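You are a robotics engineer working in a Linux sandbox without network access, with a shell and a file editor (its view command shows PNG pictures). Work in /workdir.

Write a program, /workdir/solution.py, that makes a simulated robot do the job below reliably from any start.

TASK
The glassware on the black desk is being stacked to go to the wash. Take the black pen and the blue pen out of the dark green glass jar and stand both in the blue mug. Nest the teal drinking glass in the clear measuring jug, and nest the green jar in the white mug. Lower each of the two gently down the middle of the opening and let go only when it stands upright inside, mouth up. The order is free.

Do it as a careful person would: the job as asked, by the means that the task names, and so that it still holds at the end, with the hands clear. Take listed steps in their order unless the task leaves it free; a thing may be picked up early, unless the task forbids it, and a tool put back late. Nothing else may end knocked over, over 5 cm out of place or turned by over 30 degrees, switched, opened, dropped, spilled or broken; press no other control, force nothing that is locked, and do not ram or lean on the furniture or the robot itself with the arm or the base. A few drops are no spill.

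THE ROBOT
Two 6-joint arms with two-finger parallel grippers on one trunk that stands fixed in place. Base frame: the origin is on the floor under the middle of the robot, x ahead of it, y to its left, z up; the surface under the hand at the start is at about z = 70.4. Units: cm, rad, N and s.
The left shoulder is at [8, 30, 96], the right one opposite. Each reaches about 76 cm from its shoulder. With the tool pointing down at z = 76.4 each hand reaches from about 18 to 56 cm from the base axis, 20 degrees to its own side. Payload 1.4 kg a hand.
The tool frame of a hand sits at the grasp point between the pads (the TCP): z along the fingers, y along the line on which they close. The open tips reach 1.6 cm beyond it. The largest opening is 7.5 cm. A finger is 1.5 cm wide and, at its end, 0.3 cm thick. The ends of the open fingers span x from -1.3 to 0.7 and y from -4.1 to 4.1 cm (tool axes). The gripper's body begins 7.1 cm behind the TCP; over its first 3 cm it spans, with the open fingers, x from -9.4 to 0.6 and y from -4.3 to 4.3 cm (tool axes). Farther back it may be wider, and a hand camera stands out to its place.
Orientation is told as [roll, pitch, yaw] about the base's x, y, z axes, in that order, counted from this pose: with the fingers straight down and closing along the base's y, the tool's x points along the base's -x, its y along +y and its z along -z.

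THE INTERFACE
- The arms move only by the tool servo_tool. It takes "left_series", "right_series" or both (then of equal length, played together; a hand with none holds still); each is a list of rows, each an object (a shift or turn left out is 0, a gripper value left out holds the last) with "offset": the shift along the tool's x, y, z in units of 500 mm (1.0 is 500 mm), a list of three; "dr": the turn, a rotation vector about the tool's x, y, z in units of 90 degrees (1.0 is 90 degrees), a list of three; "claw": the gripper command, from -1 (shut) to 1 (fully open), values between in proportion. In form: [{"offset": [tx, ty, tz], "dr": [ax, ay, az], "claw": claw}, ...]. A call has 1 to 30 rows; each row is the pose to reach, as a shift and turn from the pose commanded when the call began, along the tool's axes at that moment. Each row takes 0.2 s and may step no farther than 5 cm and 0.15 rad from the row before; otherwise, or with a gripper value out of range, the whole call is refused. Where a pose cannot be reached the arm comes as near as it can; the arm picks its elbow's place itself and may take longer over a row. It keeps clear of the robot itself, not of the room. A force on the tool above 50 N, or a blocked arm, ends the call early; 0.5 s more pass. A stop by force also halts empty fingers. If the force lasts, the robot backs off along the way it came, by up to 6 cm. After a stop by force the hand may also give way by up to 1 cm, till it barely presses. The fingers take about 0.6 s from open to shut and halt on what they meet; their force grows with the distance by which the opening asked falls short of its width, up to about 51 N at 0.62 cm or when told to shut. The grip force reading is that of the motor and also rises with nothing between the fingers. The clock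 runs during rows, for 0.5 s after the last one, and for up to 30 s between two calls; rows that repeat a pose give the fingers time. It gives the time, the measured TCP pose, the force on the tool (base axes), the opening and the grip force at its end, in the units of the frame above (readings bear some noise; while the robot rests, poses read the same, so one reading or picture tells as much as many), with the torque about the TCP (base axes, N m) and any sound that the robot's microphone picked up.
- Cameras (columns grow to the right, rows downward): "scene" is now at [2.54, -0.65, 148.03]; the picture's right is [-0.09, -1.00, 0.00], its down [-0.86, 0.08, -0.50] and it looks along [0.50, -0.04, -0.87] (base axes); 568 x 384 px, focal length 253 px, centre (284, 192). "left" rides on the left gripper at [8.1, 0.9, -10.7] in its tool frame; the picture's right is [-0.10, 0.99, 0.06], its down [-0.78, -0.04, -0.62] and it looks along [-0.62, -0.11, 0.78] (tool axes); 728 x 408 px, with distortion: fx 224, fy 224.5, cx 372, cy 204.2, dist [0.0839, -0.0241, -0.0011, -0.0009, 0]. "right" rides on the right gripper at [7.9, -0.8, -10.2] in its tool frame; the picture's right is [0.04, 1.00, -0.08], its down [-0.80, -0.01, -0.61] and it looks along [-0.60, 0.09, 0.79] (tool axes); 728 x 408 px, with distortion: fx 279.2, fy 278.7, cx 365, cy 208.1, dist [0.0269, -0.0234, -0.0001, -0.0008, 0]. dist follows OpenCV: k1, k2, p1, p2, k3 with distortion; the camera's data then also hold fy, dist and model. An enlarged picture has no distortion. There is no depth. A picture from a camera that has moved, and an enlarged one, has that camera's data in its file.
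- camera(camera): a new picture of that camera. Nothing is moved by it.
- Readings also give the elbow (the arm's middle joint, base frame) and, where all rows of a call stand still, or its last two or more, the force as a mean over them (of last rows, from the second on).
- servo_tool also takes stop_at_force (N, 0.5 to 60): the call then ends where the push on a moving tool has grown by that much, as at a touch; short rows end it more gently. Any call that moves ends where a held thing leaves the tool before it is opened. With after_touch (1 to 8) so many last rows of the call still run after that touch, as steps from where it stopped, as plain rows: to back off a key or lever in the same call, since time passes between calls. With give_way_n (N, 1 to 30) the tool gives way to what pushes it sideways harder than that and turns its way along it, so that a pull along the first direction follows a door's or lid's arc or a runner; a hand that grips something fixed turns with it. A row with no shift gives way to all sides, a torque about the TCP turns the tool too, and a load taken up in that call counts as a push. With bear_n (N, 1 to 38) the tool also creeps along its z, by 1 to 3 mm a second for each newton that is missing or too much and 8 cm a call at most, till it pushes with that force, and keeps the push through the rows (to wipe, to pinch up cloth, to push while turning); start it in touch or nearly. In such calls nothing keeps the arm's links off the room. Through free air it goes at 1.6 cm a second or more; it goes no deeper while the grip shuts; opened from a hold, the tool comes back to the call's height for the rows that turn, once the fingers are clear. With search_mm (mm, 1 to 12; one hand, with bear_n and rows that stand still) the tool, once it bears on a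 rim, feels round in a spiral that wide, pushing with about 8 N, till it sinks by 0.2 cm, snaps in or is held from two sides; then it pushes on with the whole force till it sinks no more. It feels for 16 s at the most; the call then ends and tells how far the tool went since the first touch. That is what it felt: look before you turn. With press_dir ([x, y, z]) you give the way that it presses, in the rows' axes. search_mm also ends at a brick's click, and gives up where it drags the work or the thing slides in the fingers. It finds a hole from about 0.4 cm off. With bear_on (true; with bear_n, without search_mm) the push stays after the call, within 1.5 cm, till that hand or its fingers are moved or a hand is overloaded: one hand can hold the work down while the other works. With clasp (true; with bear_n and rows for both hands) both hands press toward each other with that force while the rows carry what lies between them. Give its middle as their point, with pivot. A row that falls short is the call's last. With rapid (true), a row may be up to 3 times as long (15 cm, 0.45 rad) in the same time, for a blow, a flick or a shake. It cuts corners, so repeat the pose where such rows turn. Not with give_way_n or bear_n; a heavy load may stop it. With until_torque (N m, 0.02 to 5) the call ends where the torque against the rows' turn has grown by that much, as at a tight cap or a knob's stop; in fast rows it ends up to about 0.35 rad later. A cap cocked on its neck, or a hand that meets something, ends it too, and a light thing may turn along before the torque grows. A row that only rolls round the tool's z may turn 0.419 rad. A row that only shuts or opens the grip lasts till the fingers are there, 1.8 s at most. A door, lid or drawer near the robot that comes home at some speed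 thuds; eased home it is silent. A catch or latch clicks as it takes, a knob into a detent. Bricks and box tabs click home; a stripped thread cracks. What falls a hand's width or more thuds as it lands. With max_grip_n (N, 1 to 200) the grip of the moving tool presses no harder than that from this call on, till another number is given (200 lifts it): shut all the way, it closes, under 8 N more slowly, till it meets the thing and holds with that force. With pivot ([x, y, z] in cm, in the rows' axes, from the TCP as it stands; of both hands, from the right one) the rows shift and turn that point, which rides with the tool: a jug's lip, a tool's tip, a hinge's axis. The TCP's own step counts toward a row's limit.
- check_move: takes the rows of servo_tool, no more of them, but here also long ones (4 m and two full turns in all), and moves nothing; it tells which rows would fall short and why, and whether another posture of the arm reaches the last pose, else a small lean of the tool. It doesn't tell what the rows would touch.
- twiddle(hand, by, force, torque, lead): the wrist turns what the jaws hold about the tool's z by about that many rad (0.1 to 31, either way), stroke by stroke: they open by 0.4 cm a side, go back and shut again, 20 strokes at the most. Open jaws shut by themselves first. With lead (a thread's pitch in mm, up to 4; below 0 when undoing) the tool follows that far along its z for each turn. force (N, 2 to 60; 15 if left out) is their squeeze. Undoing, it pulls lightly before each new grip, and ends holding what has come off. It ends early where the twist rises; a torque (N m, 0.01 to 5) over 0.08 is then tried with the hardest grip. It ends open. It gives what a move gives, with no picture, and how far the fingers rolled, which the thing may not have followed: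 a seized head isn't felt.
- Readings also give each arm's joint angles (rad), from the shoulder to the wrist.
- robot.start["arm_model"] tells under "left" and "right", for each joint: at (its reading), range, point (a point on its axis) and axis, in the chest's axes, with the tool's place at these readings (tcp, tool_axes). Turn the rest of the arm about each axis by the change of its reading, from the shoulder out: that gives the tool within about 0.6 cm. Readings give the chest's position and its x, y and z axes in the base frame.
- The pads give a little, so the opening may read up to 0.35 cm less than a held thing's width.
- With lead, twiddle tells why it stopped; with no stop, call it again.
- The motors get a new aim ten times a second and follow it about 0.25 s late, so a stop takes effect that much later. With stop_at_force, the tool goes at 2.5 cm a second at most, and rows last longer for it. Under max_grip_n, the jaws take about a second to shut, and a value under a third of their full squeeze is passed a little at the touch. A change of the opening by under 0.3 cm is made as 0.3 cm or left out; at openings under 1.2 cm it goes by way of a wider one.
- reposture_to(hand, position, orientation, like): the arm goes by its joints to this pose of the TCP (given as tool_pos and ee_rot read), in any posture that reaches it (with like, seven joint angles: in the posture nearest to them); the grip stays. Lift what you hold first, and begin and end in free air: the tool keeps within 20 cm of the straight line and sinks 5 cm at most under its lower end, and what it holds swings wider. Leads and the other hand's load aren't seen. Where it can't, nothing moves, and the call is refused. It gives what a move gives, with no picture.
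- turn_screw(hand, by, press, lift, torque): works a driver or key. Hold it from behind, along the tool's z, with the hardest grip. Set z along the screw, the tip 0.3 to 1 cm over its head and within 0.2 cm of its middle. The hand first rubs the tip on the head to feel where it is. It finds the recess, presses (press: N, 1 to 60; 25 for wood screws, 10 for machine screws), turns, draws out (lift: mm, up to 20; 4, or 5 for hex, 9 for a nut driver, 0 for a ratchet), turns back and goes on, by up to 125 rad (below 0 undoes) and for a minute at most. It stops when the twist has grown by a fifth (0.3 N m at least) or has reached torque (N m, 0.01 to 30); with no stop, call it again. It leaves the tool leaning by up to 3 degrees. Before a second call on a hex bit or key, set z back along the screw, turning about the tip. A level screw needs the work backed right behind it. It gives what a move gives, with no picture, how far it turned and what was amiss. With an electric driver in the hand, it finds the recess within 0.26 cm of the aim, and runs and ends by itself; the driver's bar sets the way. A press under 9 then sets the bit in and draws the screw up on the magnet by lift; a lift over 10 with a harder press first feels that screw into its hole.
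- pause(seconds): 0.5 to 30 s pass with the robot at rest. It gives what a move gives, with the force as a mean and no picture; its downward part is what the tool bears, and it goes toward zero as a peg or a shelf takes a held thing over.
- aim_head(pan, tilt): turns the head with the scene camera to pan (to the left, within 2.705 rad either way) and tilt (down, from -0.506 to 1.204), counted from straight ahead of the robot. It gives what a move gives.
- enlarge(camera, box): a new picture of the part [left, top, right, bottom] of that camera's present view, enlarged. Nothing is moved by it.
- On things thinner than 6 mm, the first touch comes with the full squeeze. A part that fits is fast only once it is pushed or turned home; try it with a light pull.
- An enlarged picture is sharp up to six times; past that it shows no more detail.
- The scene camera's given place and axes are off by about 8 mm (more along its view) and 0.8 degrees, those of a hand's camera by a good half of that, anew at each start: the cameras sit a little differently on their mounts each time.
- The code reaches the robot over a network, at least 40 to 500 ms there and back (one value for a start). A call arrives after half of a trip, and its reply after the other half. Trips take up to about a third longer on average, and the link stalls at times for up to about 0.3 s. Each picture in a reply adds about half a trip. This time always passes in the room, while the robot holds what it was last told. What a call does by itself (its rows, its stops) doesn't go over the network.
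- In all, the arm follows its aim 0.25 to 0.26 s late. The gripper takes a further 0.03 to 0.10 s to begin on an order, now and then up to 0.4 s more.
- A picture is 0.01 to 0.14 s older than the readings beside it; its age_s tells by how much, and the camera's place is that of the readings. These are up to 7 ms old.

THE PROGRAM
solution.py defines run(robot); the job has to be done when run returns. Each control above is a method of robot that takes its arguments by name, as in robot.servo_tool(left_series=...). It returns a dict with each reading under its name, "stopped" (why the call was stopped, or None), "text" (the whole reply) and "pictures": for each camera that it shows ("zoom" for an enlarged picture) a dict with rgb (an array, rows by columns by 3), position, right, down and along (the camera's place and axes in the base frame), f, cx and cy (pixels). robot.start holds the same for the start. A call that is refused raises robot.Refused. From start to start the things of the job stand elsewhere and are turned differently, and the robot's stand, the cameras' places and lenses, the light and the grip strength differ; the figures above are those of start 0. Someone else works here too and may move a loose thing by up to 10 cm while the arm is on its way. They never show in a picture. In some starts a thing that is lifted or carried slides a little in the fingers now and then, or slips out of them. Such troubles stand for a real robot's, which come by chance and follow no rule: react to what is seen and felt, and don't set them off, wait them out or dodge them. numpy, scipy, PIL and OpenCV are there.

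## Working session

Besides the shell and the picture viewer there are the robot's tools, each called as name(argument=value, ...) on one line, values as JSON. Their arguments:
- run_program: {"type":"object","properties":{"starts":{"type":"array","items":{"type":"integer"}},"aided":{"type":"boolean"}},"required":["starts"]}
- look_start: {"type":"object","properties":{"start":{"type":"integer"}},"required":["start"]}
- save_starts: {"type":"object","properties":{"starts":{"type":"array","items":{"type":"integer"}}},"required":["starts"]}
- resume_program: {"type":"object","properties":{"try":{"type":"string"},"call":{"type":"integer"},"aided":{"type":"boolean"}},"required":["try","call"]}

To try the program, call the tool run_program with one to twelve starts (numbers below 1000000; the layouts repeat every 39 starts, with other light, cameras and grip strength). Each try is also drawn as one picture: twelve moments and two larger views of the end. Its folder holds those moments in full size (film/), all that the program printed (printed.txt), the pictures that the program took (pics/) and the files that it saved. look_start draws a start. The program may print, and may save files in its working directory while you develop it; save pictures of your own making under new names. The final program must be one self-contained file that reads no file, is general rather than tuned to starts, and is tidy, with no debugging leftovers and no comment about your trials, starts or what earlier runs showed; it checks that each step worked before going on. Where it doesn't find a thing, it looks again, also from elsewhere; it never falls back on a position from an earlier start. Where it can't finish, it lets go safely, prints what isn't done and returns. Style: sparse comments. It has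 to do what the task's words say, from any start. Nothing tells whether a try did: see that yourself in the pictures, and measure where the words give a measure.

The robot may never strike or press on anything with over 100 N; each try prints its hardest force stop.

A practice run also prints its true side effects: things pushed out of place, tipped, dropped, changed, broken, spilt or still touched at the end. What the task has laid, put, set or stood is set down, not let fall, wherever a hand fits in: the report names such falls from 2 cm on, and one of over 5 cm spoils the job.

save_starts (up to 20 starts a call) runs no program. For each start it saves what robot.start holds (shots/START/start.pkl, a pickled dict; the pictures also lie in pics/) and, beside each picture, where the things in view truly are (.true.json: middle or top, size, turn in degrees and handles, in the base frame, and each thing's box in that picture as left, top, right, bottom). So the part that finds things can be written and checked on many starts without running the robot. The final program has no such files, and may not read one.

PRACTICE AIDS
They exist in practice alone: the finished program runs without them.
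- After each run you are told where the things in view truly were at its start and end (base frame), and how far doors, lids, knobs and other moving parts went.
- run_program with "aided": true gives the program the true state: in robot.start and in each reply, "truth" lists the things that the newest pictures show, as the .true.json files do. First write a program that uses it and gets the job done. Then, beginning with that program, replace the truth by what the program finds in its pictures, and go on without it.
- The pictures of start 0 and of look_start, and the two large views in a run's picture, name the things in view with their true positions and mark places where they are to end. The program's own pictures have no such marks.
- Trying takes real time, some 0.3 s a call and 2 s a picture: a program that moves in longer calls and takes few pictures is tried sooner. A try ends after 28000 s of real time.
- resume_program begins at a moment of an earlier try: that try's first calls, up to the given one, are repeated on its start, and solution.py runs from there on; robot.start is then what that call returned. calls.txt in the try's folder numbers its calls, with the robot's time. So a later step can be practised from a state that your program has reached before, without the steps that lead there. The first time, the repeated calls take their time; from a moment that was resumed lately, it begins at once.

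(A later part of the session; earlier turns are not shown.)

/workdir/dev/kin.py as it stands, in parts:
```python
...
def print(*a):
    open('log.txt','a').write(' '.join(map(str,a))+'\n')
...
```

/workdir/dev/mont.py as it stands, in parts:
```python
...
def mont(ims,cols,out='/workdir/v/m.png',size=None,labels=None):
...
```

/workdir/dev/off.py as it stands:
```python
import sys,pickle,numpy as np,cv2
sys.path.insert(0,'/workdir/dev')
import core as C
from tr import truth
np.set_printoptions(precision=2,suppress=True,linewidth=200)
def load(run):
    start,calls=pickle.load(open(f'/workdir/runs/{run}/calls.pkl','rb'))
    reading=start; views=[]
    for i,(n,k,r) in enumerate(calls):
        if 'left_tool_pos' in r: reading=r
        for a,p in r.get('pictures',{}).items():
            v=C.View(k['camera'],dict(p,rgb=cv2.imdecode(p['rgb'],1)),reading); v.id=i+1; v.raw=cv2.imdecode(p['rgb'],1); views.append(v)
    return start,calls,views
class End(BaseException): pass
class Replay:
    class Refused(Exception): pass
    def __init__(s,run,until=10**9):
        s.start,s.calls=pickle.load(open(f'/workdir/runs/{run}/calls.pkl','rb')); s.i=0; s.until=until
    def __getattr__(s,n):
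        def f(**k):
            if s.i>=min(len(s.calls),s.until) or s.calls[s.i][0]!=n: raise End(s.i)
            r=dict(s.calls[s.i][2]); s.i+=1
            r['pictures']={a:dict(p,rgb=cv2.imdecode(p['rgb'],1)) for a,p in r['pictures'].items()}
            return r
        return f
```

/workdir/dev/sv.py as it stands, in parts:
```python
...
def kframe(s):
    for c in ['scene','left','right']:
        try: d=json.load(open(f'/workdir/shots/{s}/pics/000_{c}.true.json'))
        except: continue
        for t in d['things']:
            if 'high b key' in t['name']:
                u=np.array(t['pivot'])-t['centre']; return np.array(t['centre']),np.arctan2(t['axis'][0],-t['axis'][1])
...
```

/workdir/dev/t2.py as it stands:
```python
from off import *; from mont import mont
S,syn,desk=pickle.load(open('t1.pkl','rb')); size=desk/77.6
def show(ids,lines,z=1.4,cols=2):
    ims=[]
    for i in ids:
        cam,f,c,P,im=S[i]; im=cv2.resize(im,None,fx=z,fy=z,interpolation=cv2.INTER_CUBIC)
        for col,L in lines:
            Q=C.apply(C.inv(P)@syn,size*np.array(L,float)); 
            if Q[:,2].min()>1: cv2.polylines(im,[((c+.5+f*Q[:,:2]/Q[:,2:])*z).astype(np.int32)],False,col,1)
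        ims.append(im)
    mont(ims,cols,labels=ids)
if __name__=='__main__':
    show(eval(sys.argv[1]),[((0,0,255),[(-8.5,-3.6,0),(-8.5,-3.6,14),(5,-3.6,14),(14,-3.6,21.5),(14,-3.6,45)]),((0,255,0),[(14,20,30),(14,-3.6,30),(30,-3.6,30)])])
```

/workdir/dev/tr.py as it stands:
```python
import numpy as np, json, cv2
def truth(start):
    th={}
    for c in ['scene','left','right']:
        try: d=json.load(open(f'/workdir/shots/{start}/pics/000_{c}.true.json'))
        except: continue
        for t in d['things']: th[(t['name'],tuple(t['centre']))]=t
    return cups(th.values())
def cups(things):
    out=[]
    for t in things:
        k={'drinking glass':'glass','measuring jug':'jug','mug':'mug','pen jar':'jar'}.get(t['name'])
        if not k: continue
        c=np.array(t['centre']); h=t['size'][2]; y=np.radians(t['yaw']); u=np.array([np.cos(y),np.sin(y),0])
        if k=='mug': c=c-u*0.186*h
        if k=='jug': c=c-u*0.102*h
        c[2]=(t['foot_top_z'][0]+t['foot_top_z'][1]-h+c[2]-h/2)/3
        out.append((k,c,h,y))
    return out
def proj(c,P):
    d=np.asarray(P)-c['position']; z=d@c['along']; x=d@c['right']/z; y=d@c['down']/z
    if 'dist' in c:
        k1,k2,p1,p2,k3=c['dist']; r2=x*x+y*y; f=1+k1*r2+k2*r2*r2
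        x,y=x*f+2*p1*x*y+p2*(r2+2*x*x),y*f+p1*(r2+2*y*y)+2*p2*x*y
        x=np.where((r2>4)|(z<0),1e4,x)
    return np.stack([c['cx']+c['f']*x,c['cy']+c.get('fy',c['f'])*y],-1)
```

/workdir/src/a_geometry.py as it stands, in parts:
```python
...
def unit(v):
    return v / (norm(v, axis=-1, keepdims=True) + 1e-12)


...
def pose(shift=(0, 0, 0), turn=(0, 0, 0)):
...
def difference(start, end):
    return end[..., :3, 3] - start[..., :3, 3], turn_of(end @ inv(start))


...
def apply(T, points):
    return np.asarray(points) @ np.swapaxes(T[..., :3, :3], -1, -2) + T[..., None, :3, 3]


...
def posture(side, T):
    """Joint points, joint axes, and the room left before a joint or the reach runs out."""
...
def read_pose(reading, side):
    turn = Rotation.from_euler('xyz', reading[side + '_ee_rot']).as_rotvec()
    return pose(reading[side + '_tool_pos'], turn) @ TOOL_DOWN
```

View /workdir/v/m.png

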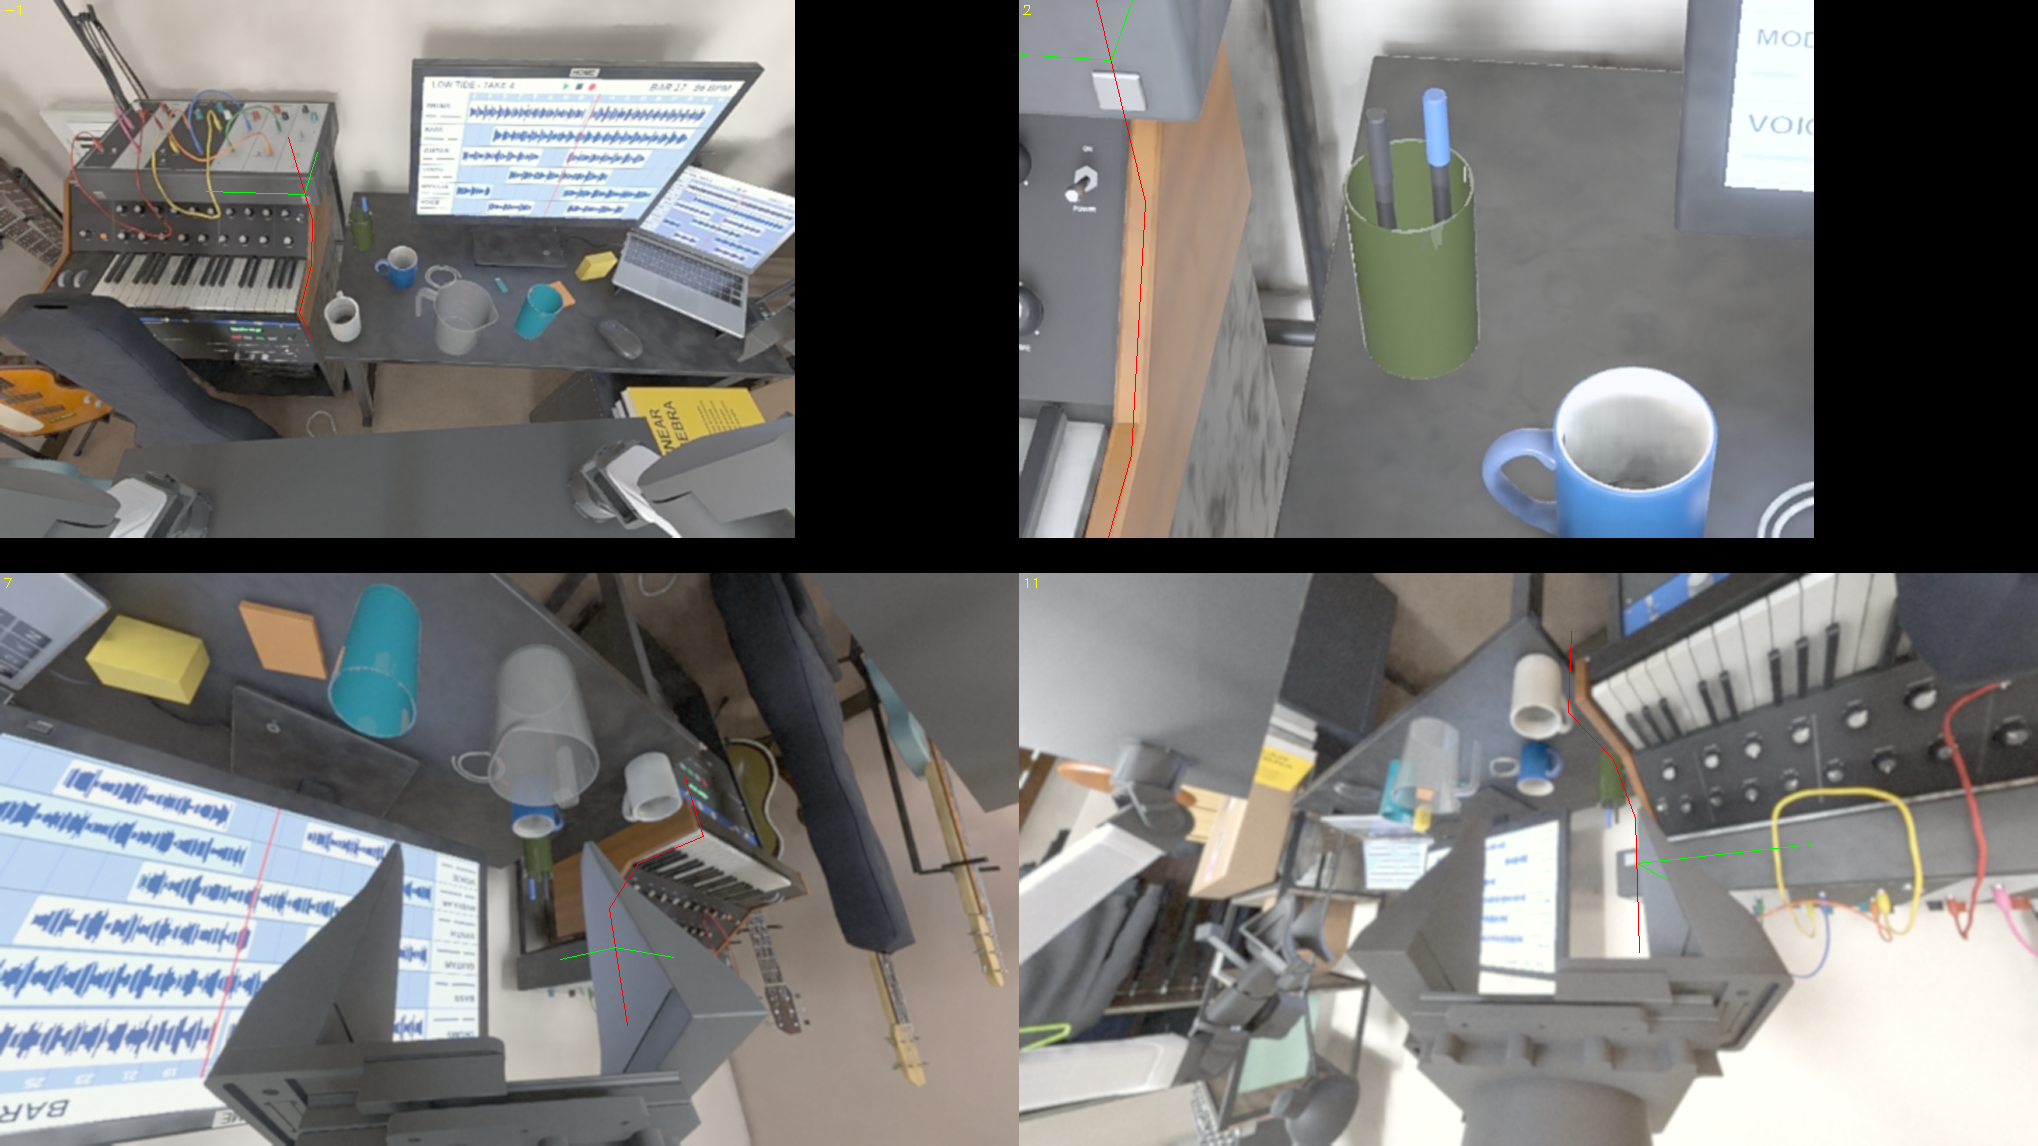

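```bash
cd /workdir/dev; cat > t3.py <<'EOF'
from t2 import *
def tri(obs):
    A=0;b=0
    for i,u in obs:
        cam,f,c,P,im=S[i]; d=P[:3,:3]@C.unit(np.r_[(np.array(u)/1.4-c-.5)/f,1]); M=np.eye(3)-np.outer(d,d); A=A+M; b=b+M@P[:3,3]
    X=np.linalg.solve(A,b); return X,C.apply(C.inv(syn),[X])[0]/size
print('case low',tri([(2,(182,119)),(11,(598,277))]))
print('case top',tri([(-1,(322,172)),(11,(600,322))]))
print('bag',tri([(-1,(50,305)),(7,(885,375))]))
from sv import kframe
from cal import named
import tr
ims=[];L=[]
for s in range(39):
    try: K,yaw=kframe(s); d=tr.truth(s)[0][1][2]
    except Exception: continue
    st=pickle.load(open(f'/workdir/shots/{s}/start.pkl','rb')); p=st['pictures']['scene']; T=C.pose((K[0],K[1],d),(0,0,yaw)); z=4
    pr=lambda L:tr.proj(p,C.apply(T,np.array(L,float)*d/77.6))
    im=cv2.resize((255*(p['rgb'][...,::-1]/255)**.6).astype(np.uint8),None,fx=z,fy=z,interpolation=cv2.INTER_CUBIC)
    for q in pr([(16,-7,27),(16,-7,35),(30,-7,35),(45,-7,35)]): cv2.circle(im,tuple((q*z).astype(int)),3,(0,0,255),-1)
    ims.append(cv2.getRectSubPix(im,(280,400),tuple(pr([(24,-6,33)])[0]*z))); L.append(s)
mont(ims,10,size=(196,280),labels=L)
EOF
python3 t3.py
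```

```text
case low (array([60.7 , 13.06, 95.27]), array([13.72, -7.16, 27.12]))
case top (array([ 62.84,  11.93, 102.37]), array([16.2 , -8.14, 34.97]))
bag (array([ 33.96,  53.08, 100.5 ]), array([-20.28,  33.7 ,  32.9 ]))
```

View /workdir/v/m.png

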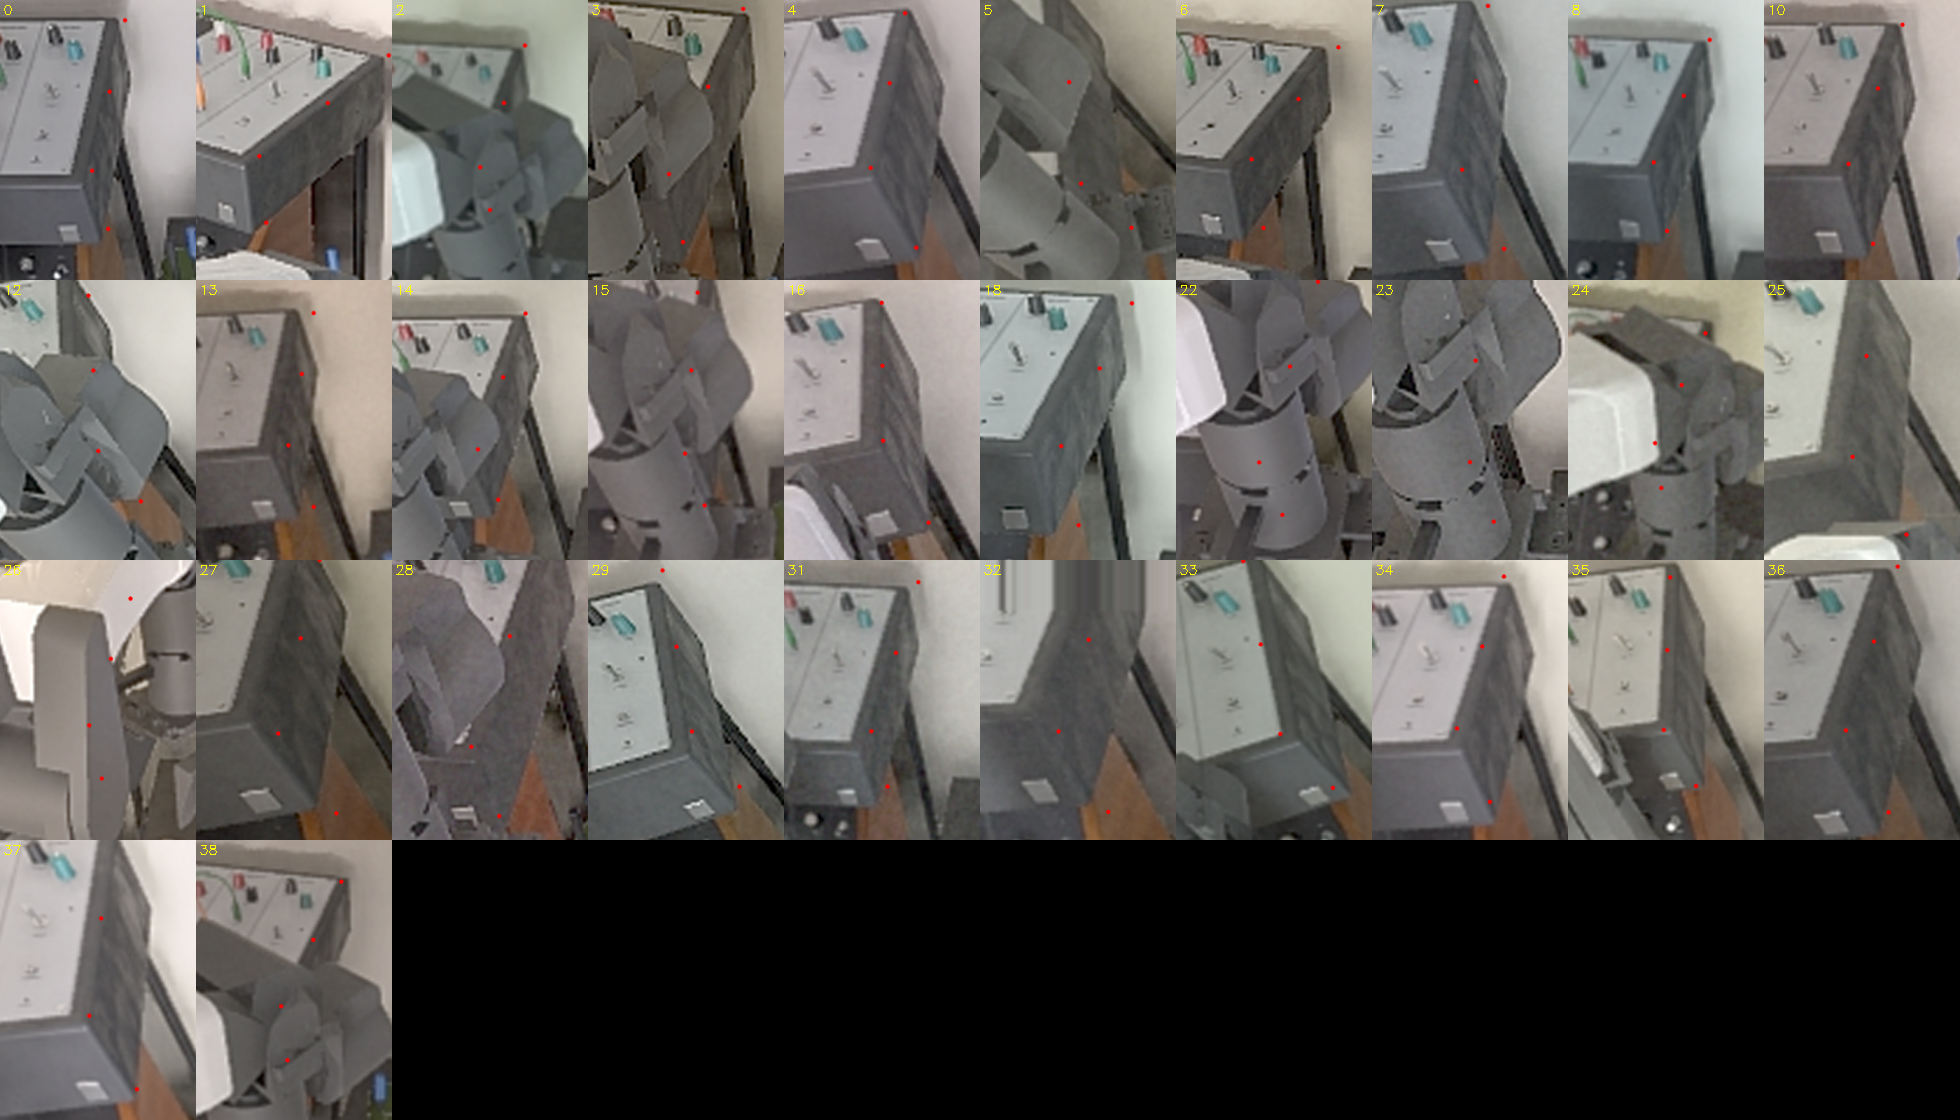

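```bash
cd /workdir/dev; cat > t4.py <<'EOF'
from t2 import *
from sv import kframe
import tr
ims=[];L=[];R=[]
for s in range(39):
    try: K,yaw=kframe(s); d=tr.truth(s)[0][1][2]
    except Exception: R.append((0,s,None,None)); continue
    T=C.pose((K[0],K[1],d),(0,0,yaw)); B=C.apply(T,np.array([(-20,26,33),(-20,34,33),(-20,42,33)])*d/77.6)
    R.append((C.norm(B[1,:2]-(6,30)),s,B,d))
R.sort(key=lambda r:r[0])
print([(s,B[1].round().tolist()) for r,s,B,d in R if B is not None][:14])
for r,s,B,d in R[:16]:
    p=pickle.load(open(f'/workdir/shots/{s}/start.pkl','rb'))['pictures']['scene']
    im=(255*(p['rgb'][...,::-1]/255)**.55).astype(np.uint8).copy()
    if B is not None:
        for q in tr.proj(p,B): cv2.circle(im,tuple(q.astype(int)),3,(0,0,255),-1)
    ims.append(im); L.append(s)
mont(ims,4,size=(480,330),labels=L)
EOF
python3 t4.py
```

```text
[(23, [14.0, 56.0, 99.0]), (15, [22.0, 55.0, 98.0]), (5, [22.0, 60.0, 99.0]), (22, [24.0, 60.0, 97.0]), (29, [33.0, 54.0, 102.0]), (33, [26.0, 59.0, 100.0]), (13, [25.0, 60.0, 109.0]), (31, [26.0, 60.0, 101.0]), (25, [16.0, 65.0, 111.0]), (2, [25.0, 61.0, 97.0]), (37, [18.0, 64.0, 110.0]), (0, [34.0, 53.0, 100.0]), (28, [25.0, 62.0, 100.0]), (7, [20.0, 65.0, 111.0])]
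```

View /workdir/v/m.png

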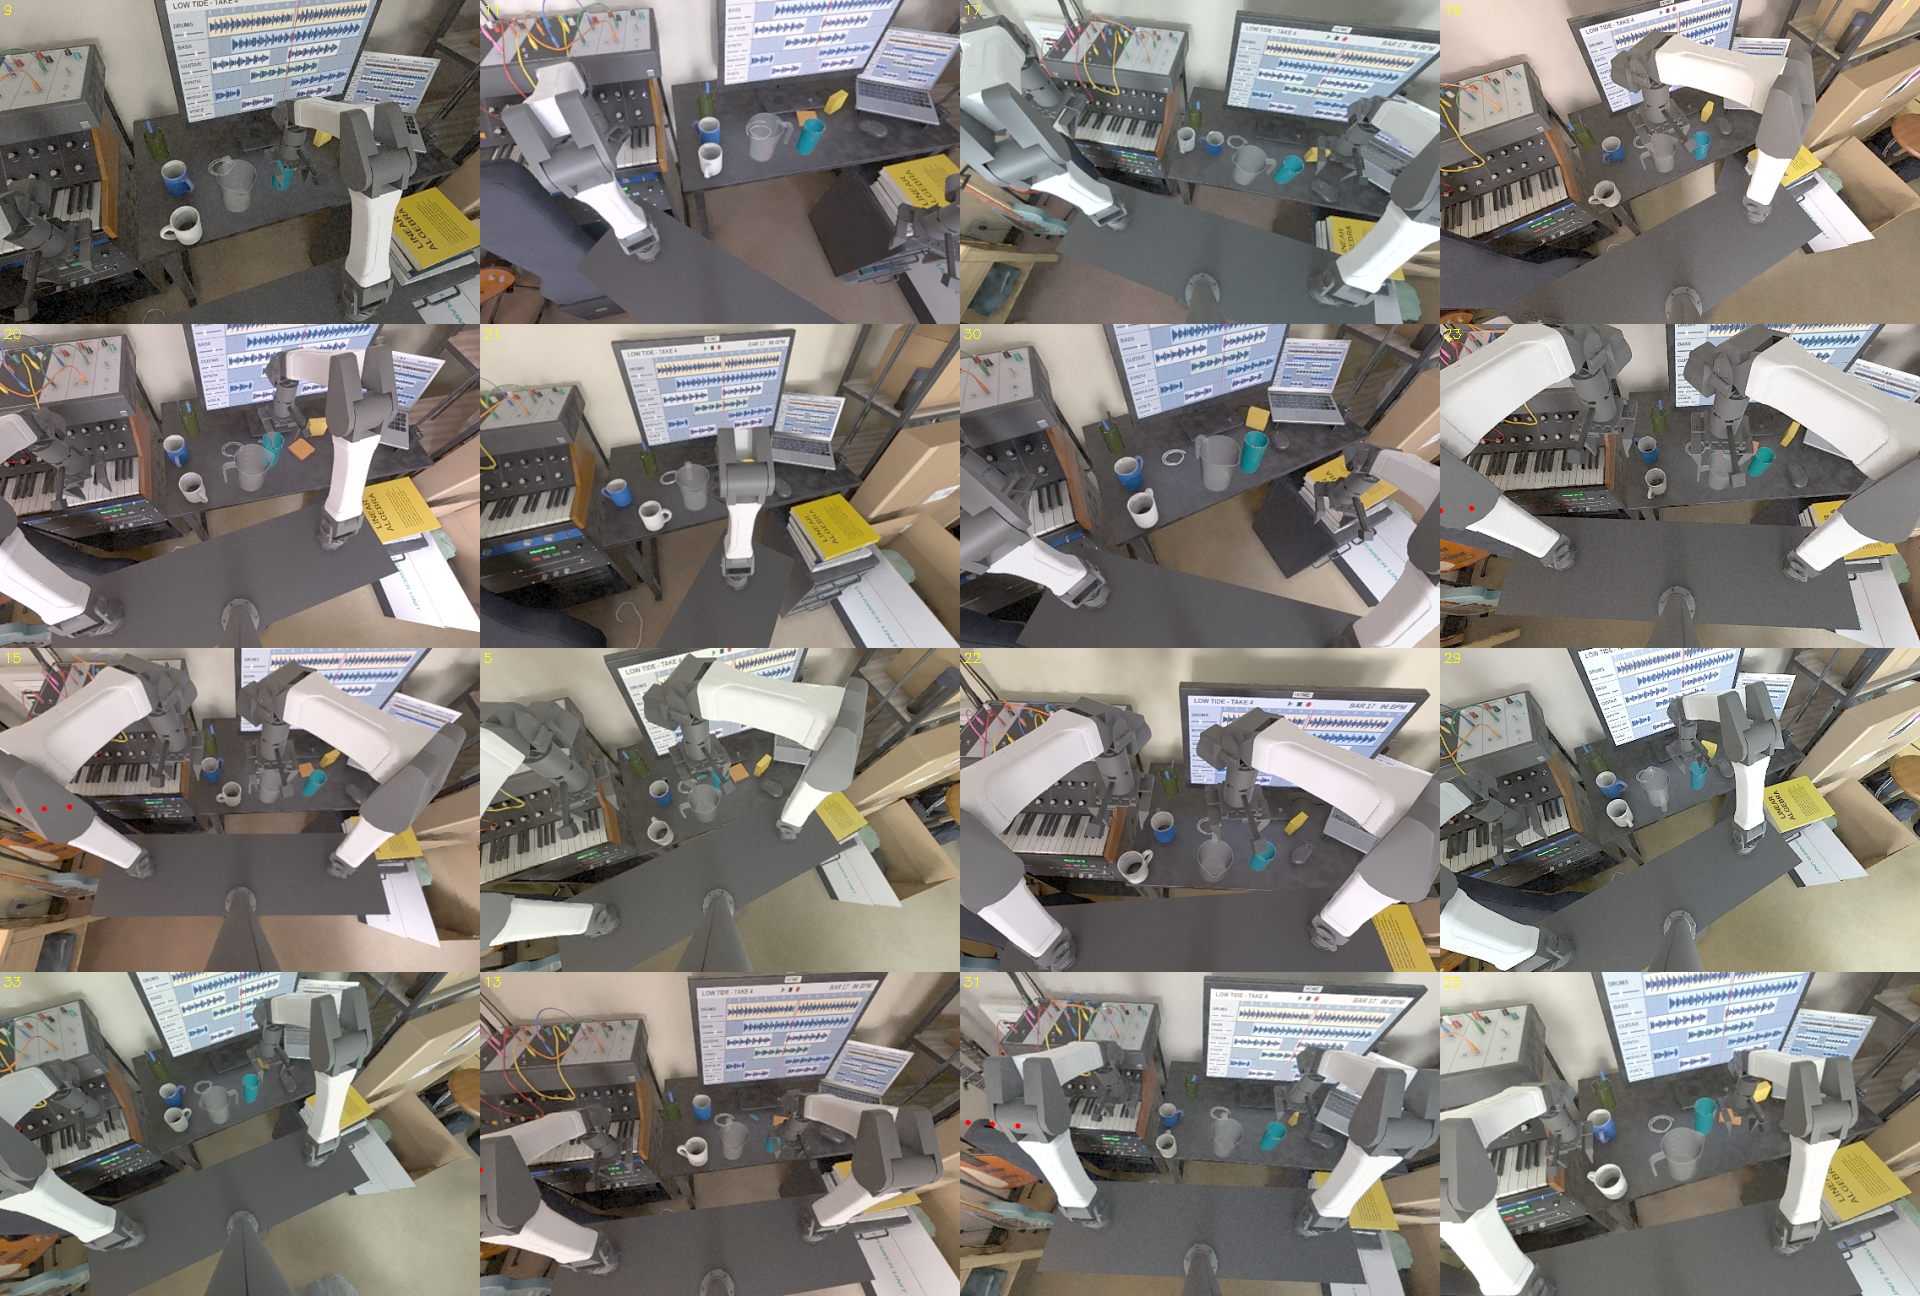

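```bash
cd /workdir/dev; cat > fr.py <<'EOF'
from off import *
def jac(s,T):
    p,a,_=C.posture(s,T); return np.c_[np.cross(a,T[:3,3]-p),a].T
def data(run):
    start,calls=pickle.load(open(f'/workdir/runs/{run}/calls.pkl','rb'))
    cmd={s:C.read_pose(start,s) for s in C.SIDES}; last=dict(cmd); D=[]
    for i,(n,k,r) in enumerate(calls):
        if n!='servo_tool': continue
        if r['stopped'] or 'out of reach' in r['text']: break
        s='left' if 'left_series' in k else 'right'; P=[cmd[s]]+[cmd[s]@C.pose(np.array(row['offset'])*50,np.array(row['dr'])*np.pi/2) for row in k[s+'_series']]
        cmd[s]=P[-1]; T=C.read_pose(r,s); J=jac(s,T); f=lambda a,b:np.linalg.solve(J,np.concatenate(C.difference(a,b)))
        mv=f(last[s],T) if len(P)<9 else f(P[-5],P[-1]); last[s]=T
        pts=C.posture(s,T)[0]
        D.append((i+1,s,f(T,cmd[s]),mv,C.norm((pts[5]-pts[0])[:2]),r[s+'_wrist_force']))
    return D
if __name__=='__main__':
  for i,s,lag,mv,reach,F in data(sys.argv[1]):
    if int(sys.argv[2])<=i<=int(sys.argv[3]): print(i,s[0],'%2.0f'%reach,' | '.join('%4.0f %4.0f'%(1000*np.clip(m,-.099,.099),1000*l) for m,l in zip(mv,lag)))
EOF
python3 fr.py 009_start0 26 150
```

```text
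26 l 17  -99  -10 |   -2   -7 |  -18   -4 |  -36   -9 |   99   11 |  -99  -15
28 l 17  -99  -10 |   51    4 |  -39   -7 |   30    2 |  -22   -1 |   96    2
30 l 17  -99  -11 |   72    3 |  -55   -8 |   45    3 |   99   14 |  -99  -13
32 l 17   99    1 |   99    4 |  -99  -10 |   99    8 |  -99   -5 |   99    6
33 r 19   96    5 |   99   10 |  -99  -16 |   70    8 |  -99  -10 |   99    6
34 l 17  -99   -5 |   26    0 |  -23   -3 |  -61    3 |   70    7 |  -94   -7
41 r 33  -10   -5 |   99   14 |  -69  -13 |  -99   -2 |  -57   -3 |   99    3
42 r 34   -5   -3 |   16   10 |  -14  -12 |   -1   -3 |   -0   -5 |   -2    8
46 r 34   -9   -2 |   22   10 |   -0    6 |  -39   -6 |   -4   -4 |    3    2
47 r 34   -1   -2 |    4   10 |   22    2 |  -17    1 |   -0   -3 |   -2   -2
48 r 34    0   -2 |   21   11 |   27   -1 |  -47    5 |   -0   -3 |    0   -4
49 r 34   -0   -2 |   28    7 |   11    7 |  -30   -5 |   -0   -2 |   -1   -6
50 r 34   -0   -2 |   19   10 |   33    2 |  -56   -3 |    1   -2 |   -6   -4
51 r 34   -0   -1 |    0   11 |    1   -3 |   -1   -0 |    1   -3 |   -2   -0
52 r 34    1   -2 |    5    7 |   -3   -5 |    2    0 |   -2   -2 |    1    2
53 r 34   -1   -2 |   -0    5 |   -1   -6 |   -0    1 |    1   -2 |    3    1
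54 r 34    1   -3 |   -1    3 |   -3   -4 |    1    1 |   -1   -1 |    1    0
55 r 34   -3   -1 |    1    2 |   -2   -2 |    5   -4 |    1   -2 |   -2    2
56 r 34   -0   -1 |   -0    2 |    0   -2 |   -0   -4 |    0   -2 |   -0    2
57 r 34    2   -1 |  -46  -18 |  -55  -18 |   99    1 |   -5    3 |   -2    4
61 r 35   98    5 |   99   -1 |  -28  -12 |  -32  -10 |  -20    2 |   40    4
65 r 35   10    6 |    1   -9 |   20   -2 |  -39  -13 |   -2    2 |    5   10
66 r 35    4    5 |   -2  -15 |   10   -1 |   -7  -14 |    0    0 |    8    8
67 r 35    5   -0 |   -0  -21 |    2    0 |   -3  -13 |   -8    7 |    2    6
68 r 35   -2   -3 |   -9  -18 |    8   -7 |   -6   -6 |    4    8 |    1    2
69 r 35   -4   -3 |   -1  -15 |    0  -13 |    1   -1 |    1   10 |   -2    1
73 r 35    0   -2 |   -2  -18 |   31   -4 |  -27  -10 |   -1    7 |    2   -2
74 r 35   -1   -1 |   -1  -19 |   11   -1 |  -10  -14 |    0    5 |   -1   -3
78 r 35    2   -3 |   -4  -16 |   61   -3 |  -62   -9 |   -2    6 |    2   -5
79 r 35   -2   -3 |    2  -12 |   51   -3 |  -52  -10 |   -1    9 |   -1   -6
80 r 35   -1   -2 |    3   -4 |   50   -3 |  -53  -14 |    2    9 |   -1   -5
81 r 35    3   -4 |    9    4 |   49   -5 |  -63  -11 |   -1    9 |   -3   -3
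82 r 35   -1   -5 |   23    3 |   40   -5 |  -55   -8 |   -1    9 |    1   -1
83 r 35   -1   -4 |   17   -2 |   35   -0 |  -51  -11 |    2    6 |   -1    3
84 r 35    1   -4 |   11    1 |   43   -1 |  -55  -15 |   -1    4 |    3    3
85 r 35    1   -5 |   25    0 |   34   -2 |  -66   -9 |   -2    4 |    2    0
86 r 35   -1   -5 |   20    3 |   33   -5 |  -50   -8 |   -4    7 |   -3    0
87 r 35    0   -6 |   33   -1 |   18    2 |  -49  -14 |    2    8 |    0   -0
91 r 35   -1   -3 |    3    2 |   13    0 |  -16  -15 |   -0    7 |    1   -0
92 r 35    3   -2 |   13   -0 |    7    2 |  -20  -15 |   -0    5 |    1    0
93 r 35    0    0 |    5   -0 |   11    4 |  -17  -16 |   -1    1 |    0    1
94 r 35    2   -1 |   -2    2 |    3    1 |  -14   -3 |   -1    3 |   -2    3
95 r 35   -1   -1 |  -16  -11 |  -11  -15 |   41   13 |    1    2 |    1    2
96 r 35   -1    1 |  -32  -12 |  -59  -11 |   77    9 |    1    0 |   -1    2
97 r 35   -0    3 |  -41  -11 |  -93   -9 |   99    4 |   -0   -2 |   -0    2
98 r 19  -99  -13 |  -53   -1 |  -99  -12 |   99   11 |   99   13 |  -99  -15
102 r 16  -99  -14 |  -21    5 |   88    4 |   51    7 |   99   18 |  -99  -18
103 l 15   99   -8 |  -35   -8 |   42    9 |  -94   -9 |   13    4 |  -99  -18
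107 l 55   90    3 |   99   14 |  -19    5 |  -99  -13 |  -79   -6 |   44    6
108 l 55    2    4 |    6   21 |   13   -6 |  -25    2 |   -8   -3 |    6    5
109 l 55    0    5 |   19   12 |  -12   -5 |   17   -4 |    3   -3 |   -1    6
110 l 55    3    2 |    0    4 |   -3   -1 |  -10    2 |   -2   -2 |    1    6
111 l 55   -0    1 |    0   -4 |    1    1 |    1    5 |    0   -1 |   -0    6
112 l 55   -2    1 |    1  -13 |   -1    5 |    3    6 |    2   -1 |   -0    6
116 l 55    1   -0 |   -4  -19 |    4    0 |    2    5 |   -6    1 |    4    1
117 l 55   -2    1 |   -2  -23 |   -2   -3 |    7   -2 |    4   -2 |   -2   -2
118 l 55   -2    3 |   -3  -23 |   -3   -4 |   -4   -4 |   -3   -1 |   -4   -1
119 l 55    5    0 |   -1  -24 |    0   -5 |    0   -8 |   -4    4 |    1   -2
120 l 55   -3    1 |   -1  -23 |   -3   -4 |    1  -12 |    2    6 |   -5    1
121 l 55    1   -0 |    3   -5 |   -0   18 |  -37  -21 |    0    7 |   -1    3
122 l 15   99    6 |   25    4 |  -95  -11 |   99    7 |  -99   -6 |   99   12
126 l 58   38    4 |   99   31 |  -99  -44 |   99   23 |  -11   -4 |    9    5
127 l 58    1    6 |   53   20 |  -98  -15 |   51    8 |   -2   -6 |    1    8
128 l 58    6    3 |   -5   18 |   49  -42 |  -24   19 |   -6   -2 |    7    5
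129 l 58   -2    1 |   31    1 |  -95    1 |   53   -9 |   -6    7 |   -1    3
133 l 58    0    2 |  -15    3 |   60  -26 |  -50   13 |    3    8 |   -0    1
134 l 58   -1    4 |    6    2 |  -40  -16 |   25    8 |    2    7 |   -1    1
135 l 58    1    4 |   -1   -2 |   19  -22 |   -7    9 |   -1    7 |   -0    1
136 l 58   -1    5 |   -0   -0 |  -29   -8 |   13    3 |   -3   10 |   -3    4
137 l 58    3    4 |    8   -9 |   11   -3 |    2   -7 |   -4   16 |   -0    6
138 l 58   -0    3 |   -8   -9 |   82  -13 |  -80    5 |   14    4 |    0    7
139 l 58    0    2 |   -3   -7 |   18   17 |  -36   -8 |   -4   -1 |    2    6
140 l 15   99   -1 |   -5   -0 |  -97  -13 |   99    5 |  -99   -6 |   99    3
```

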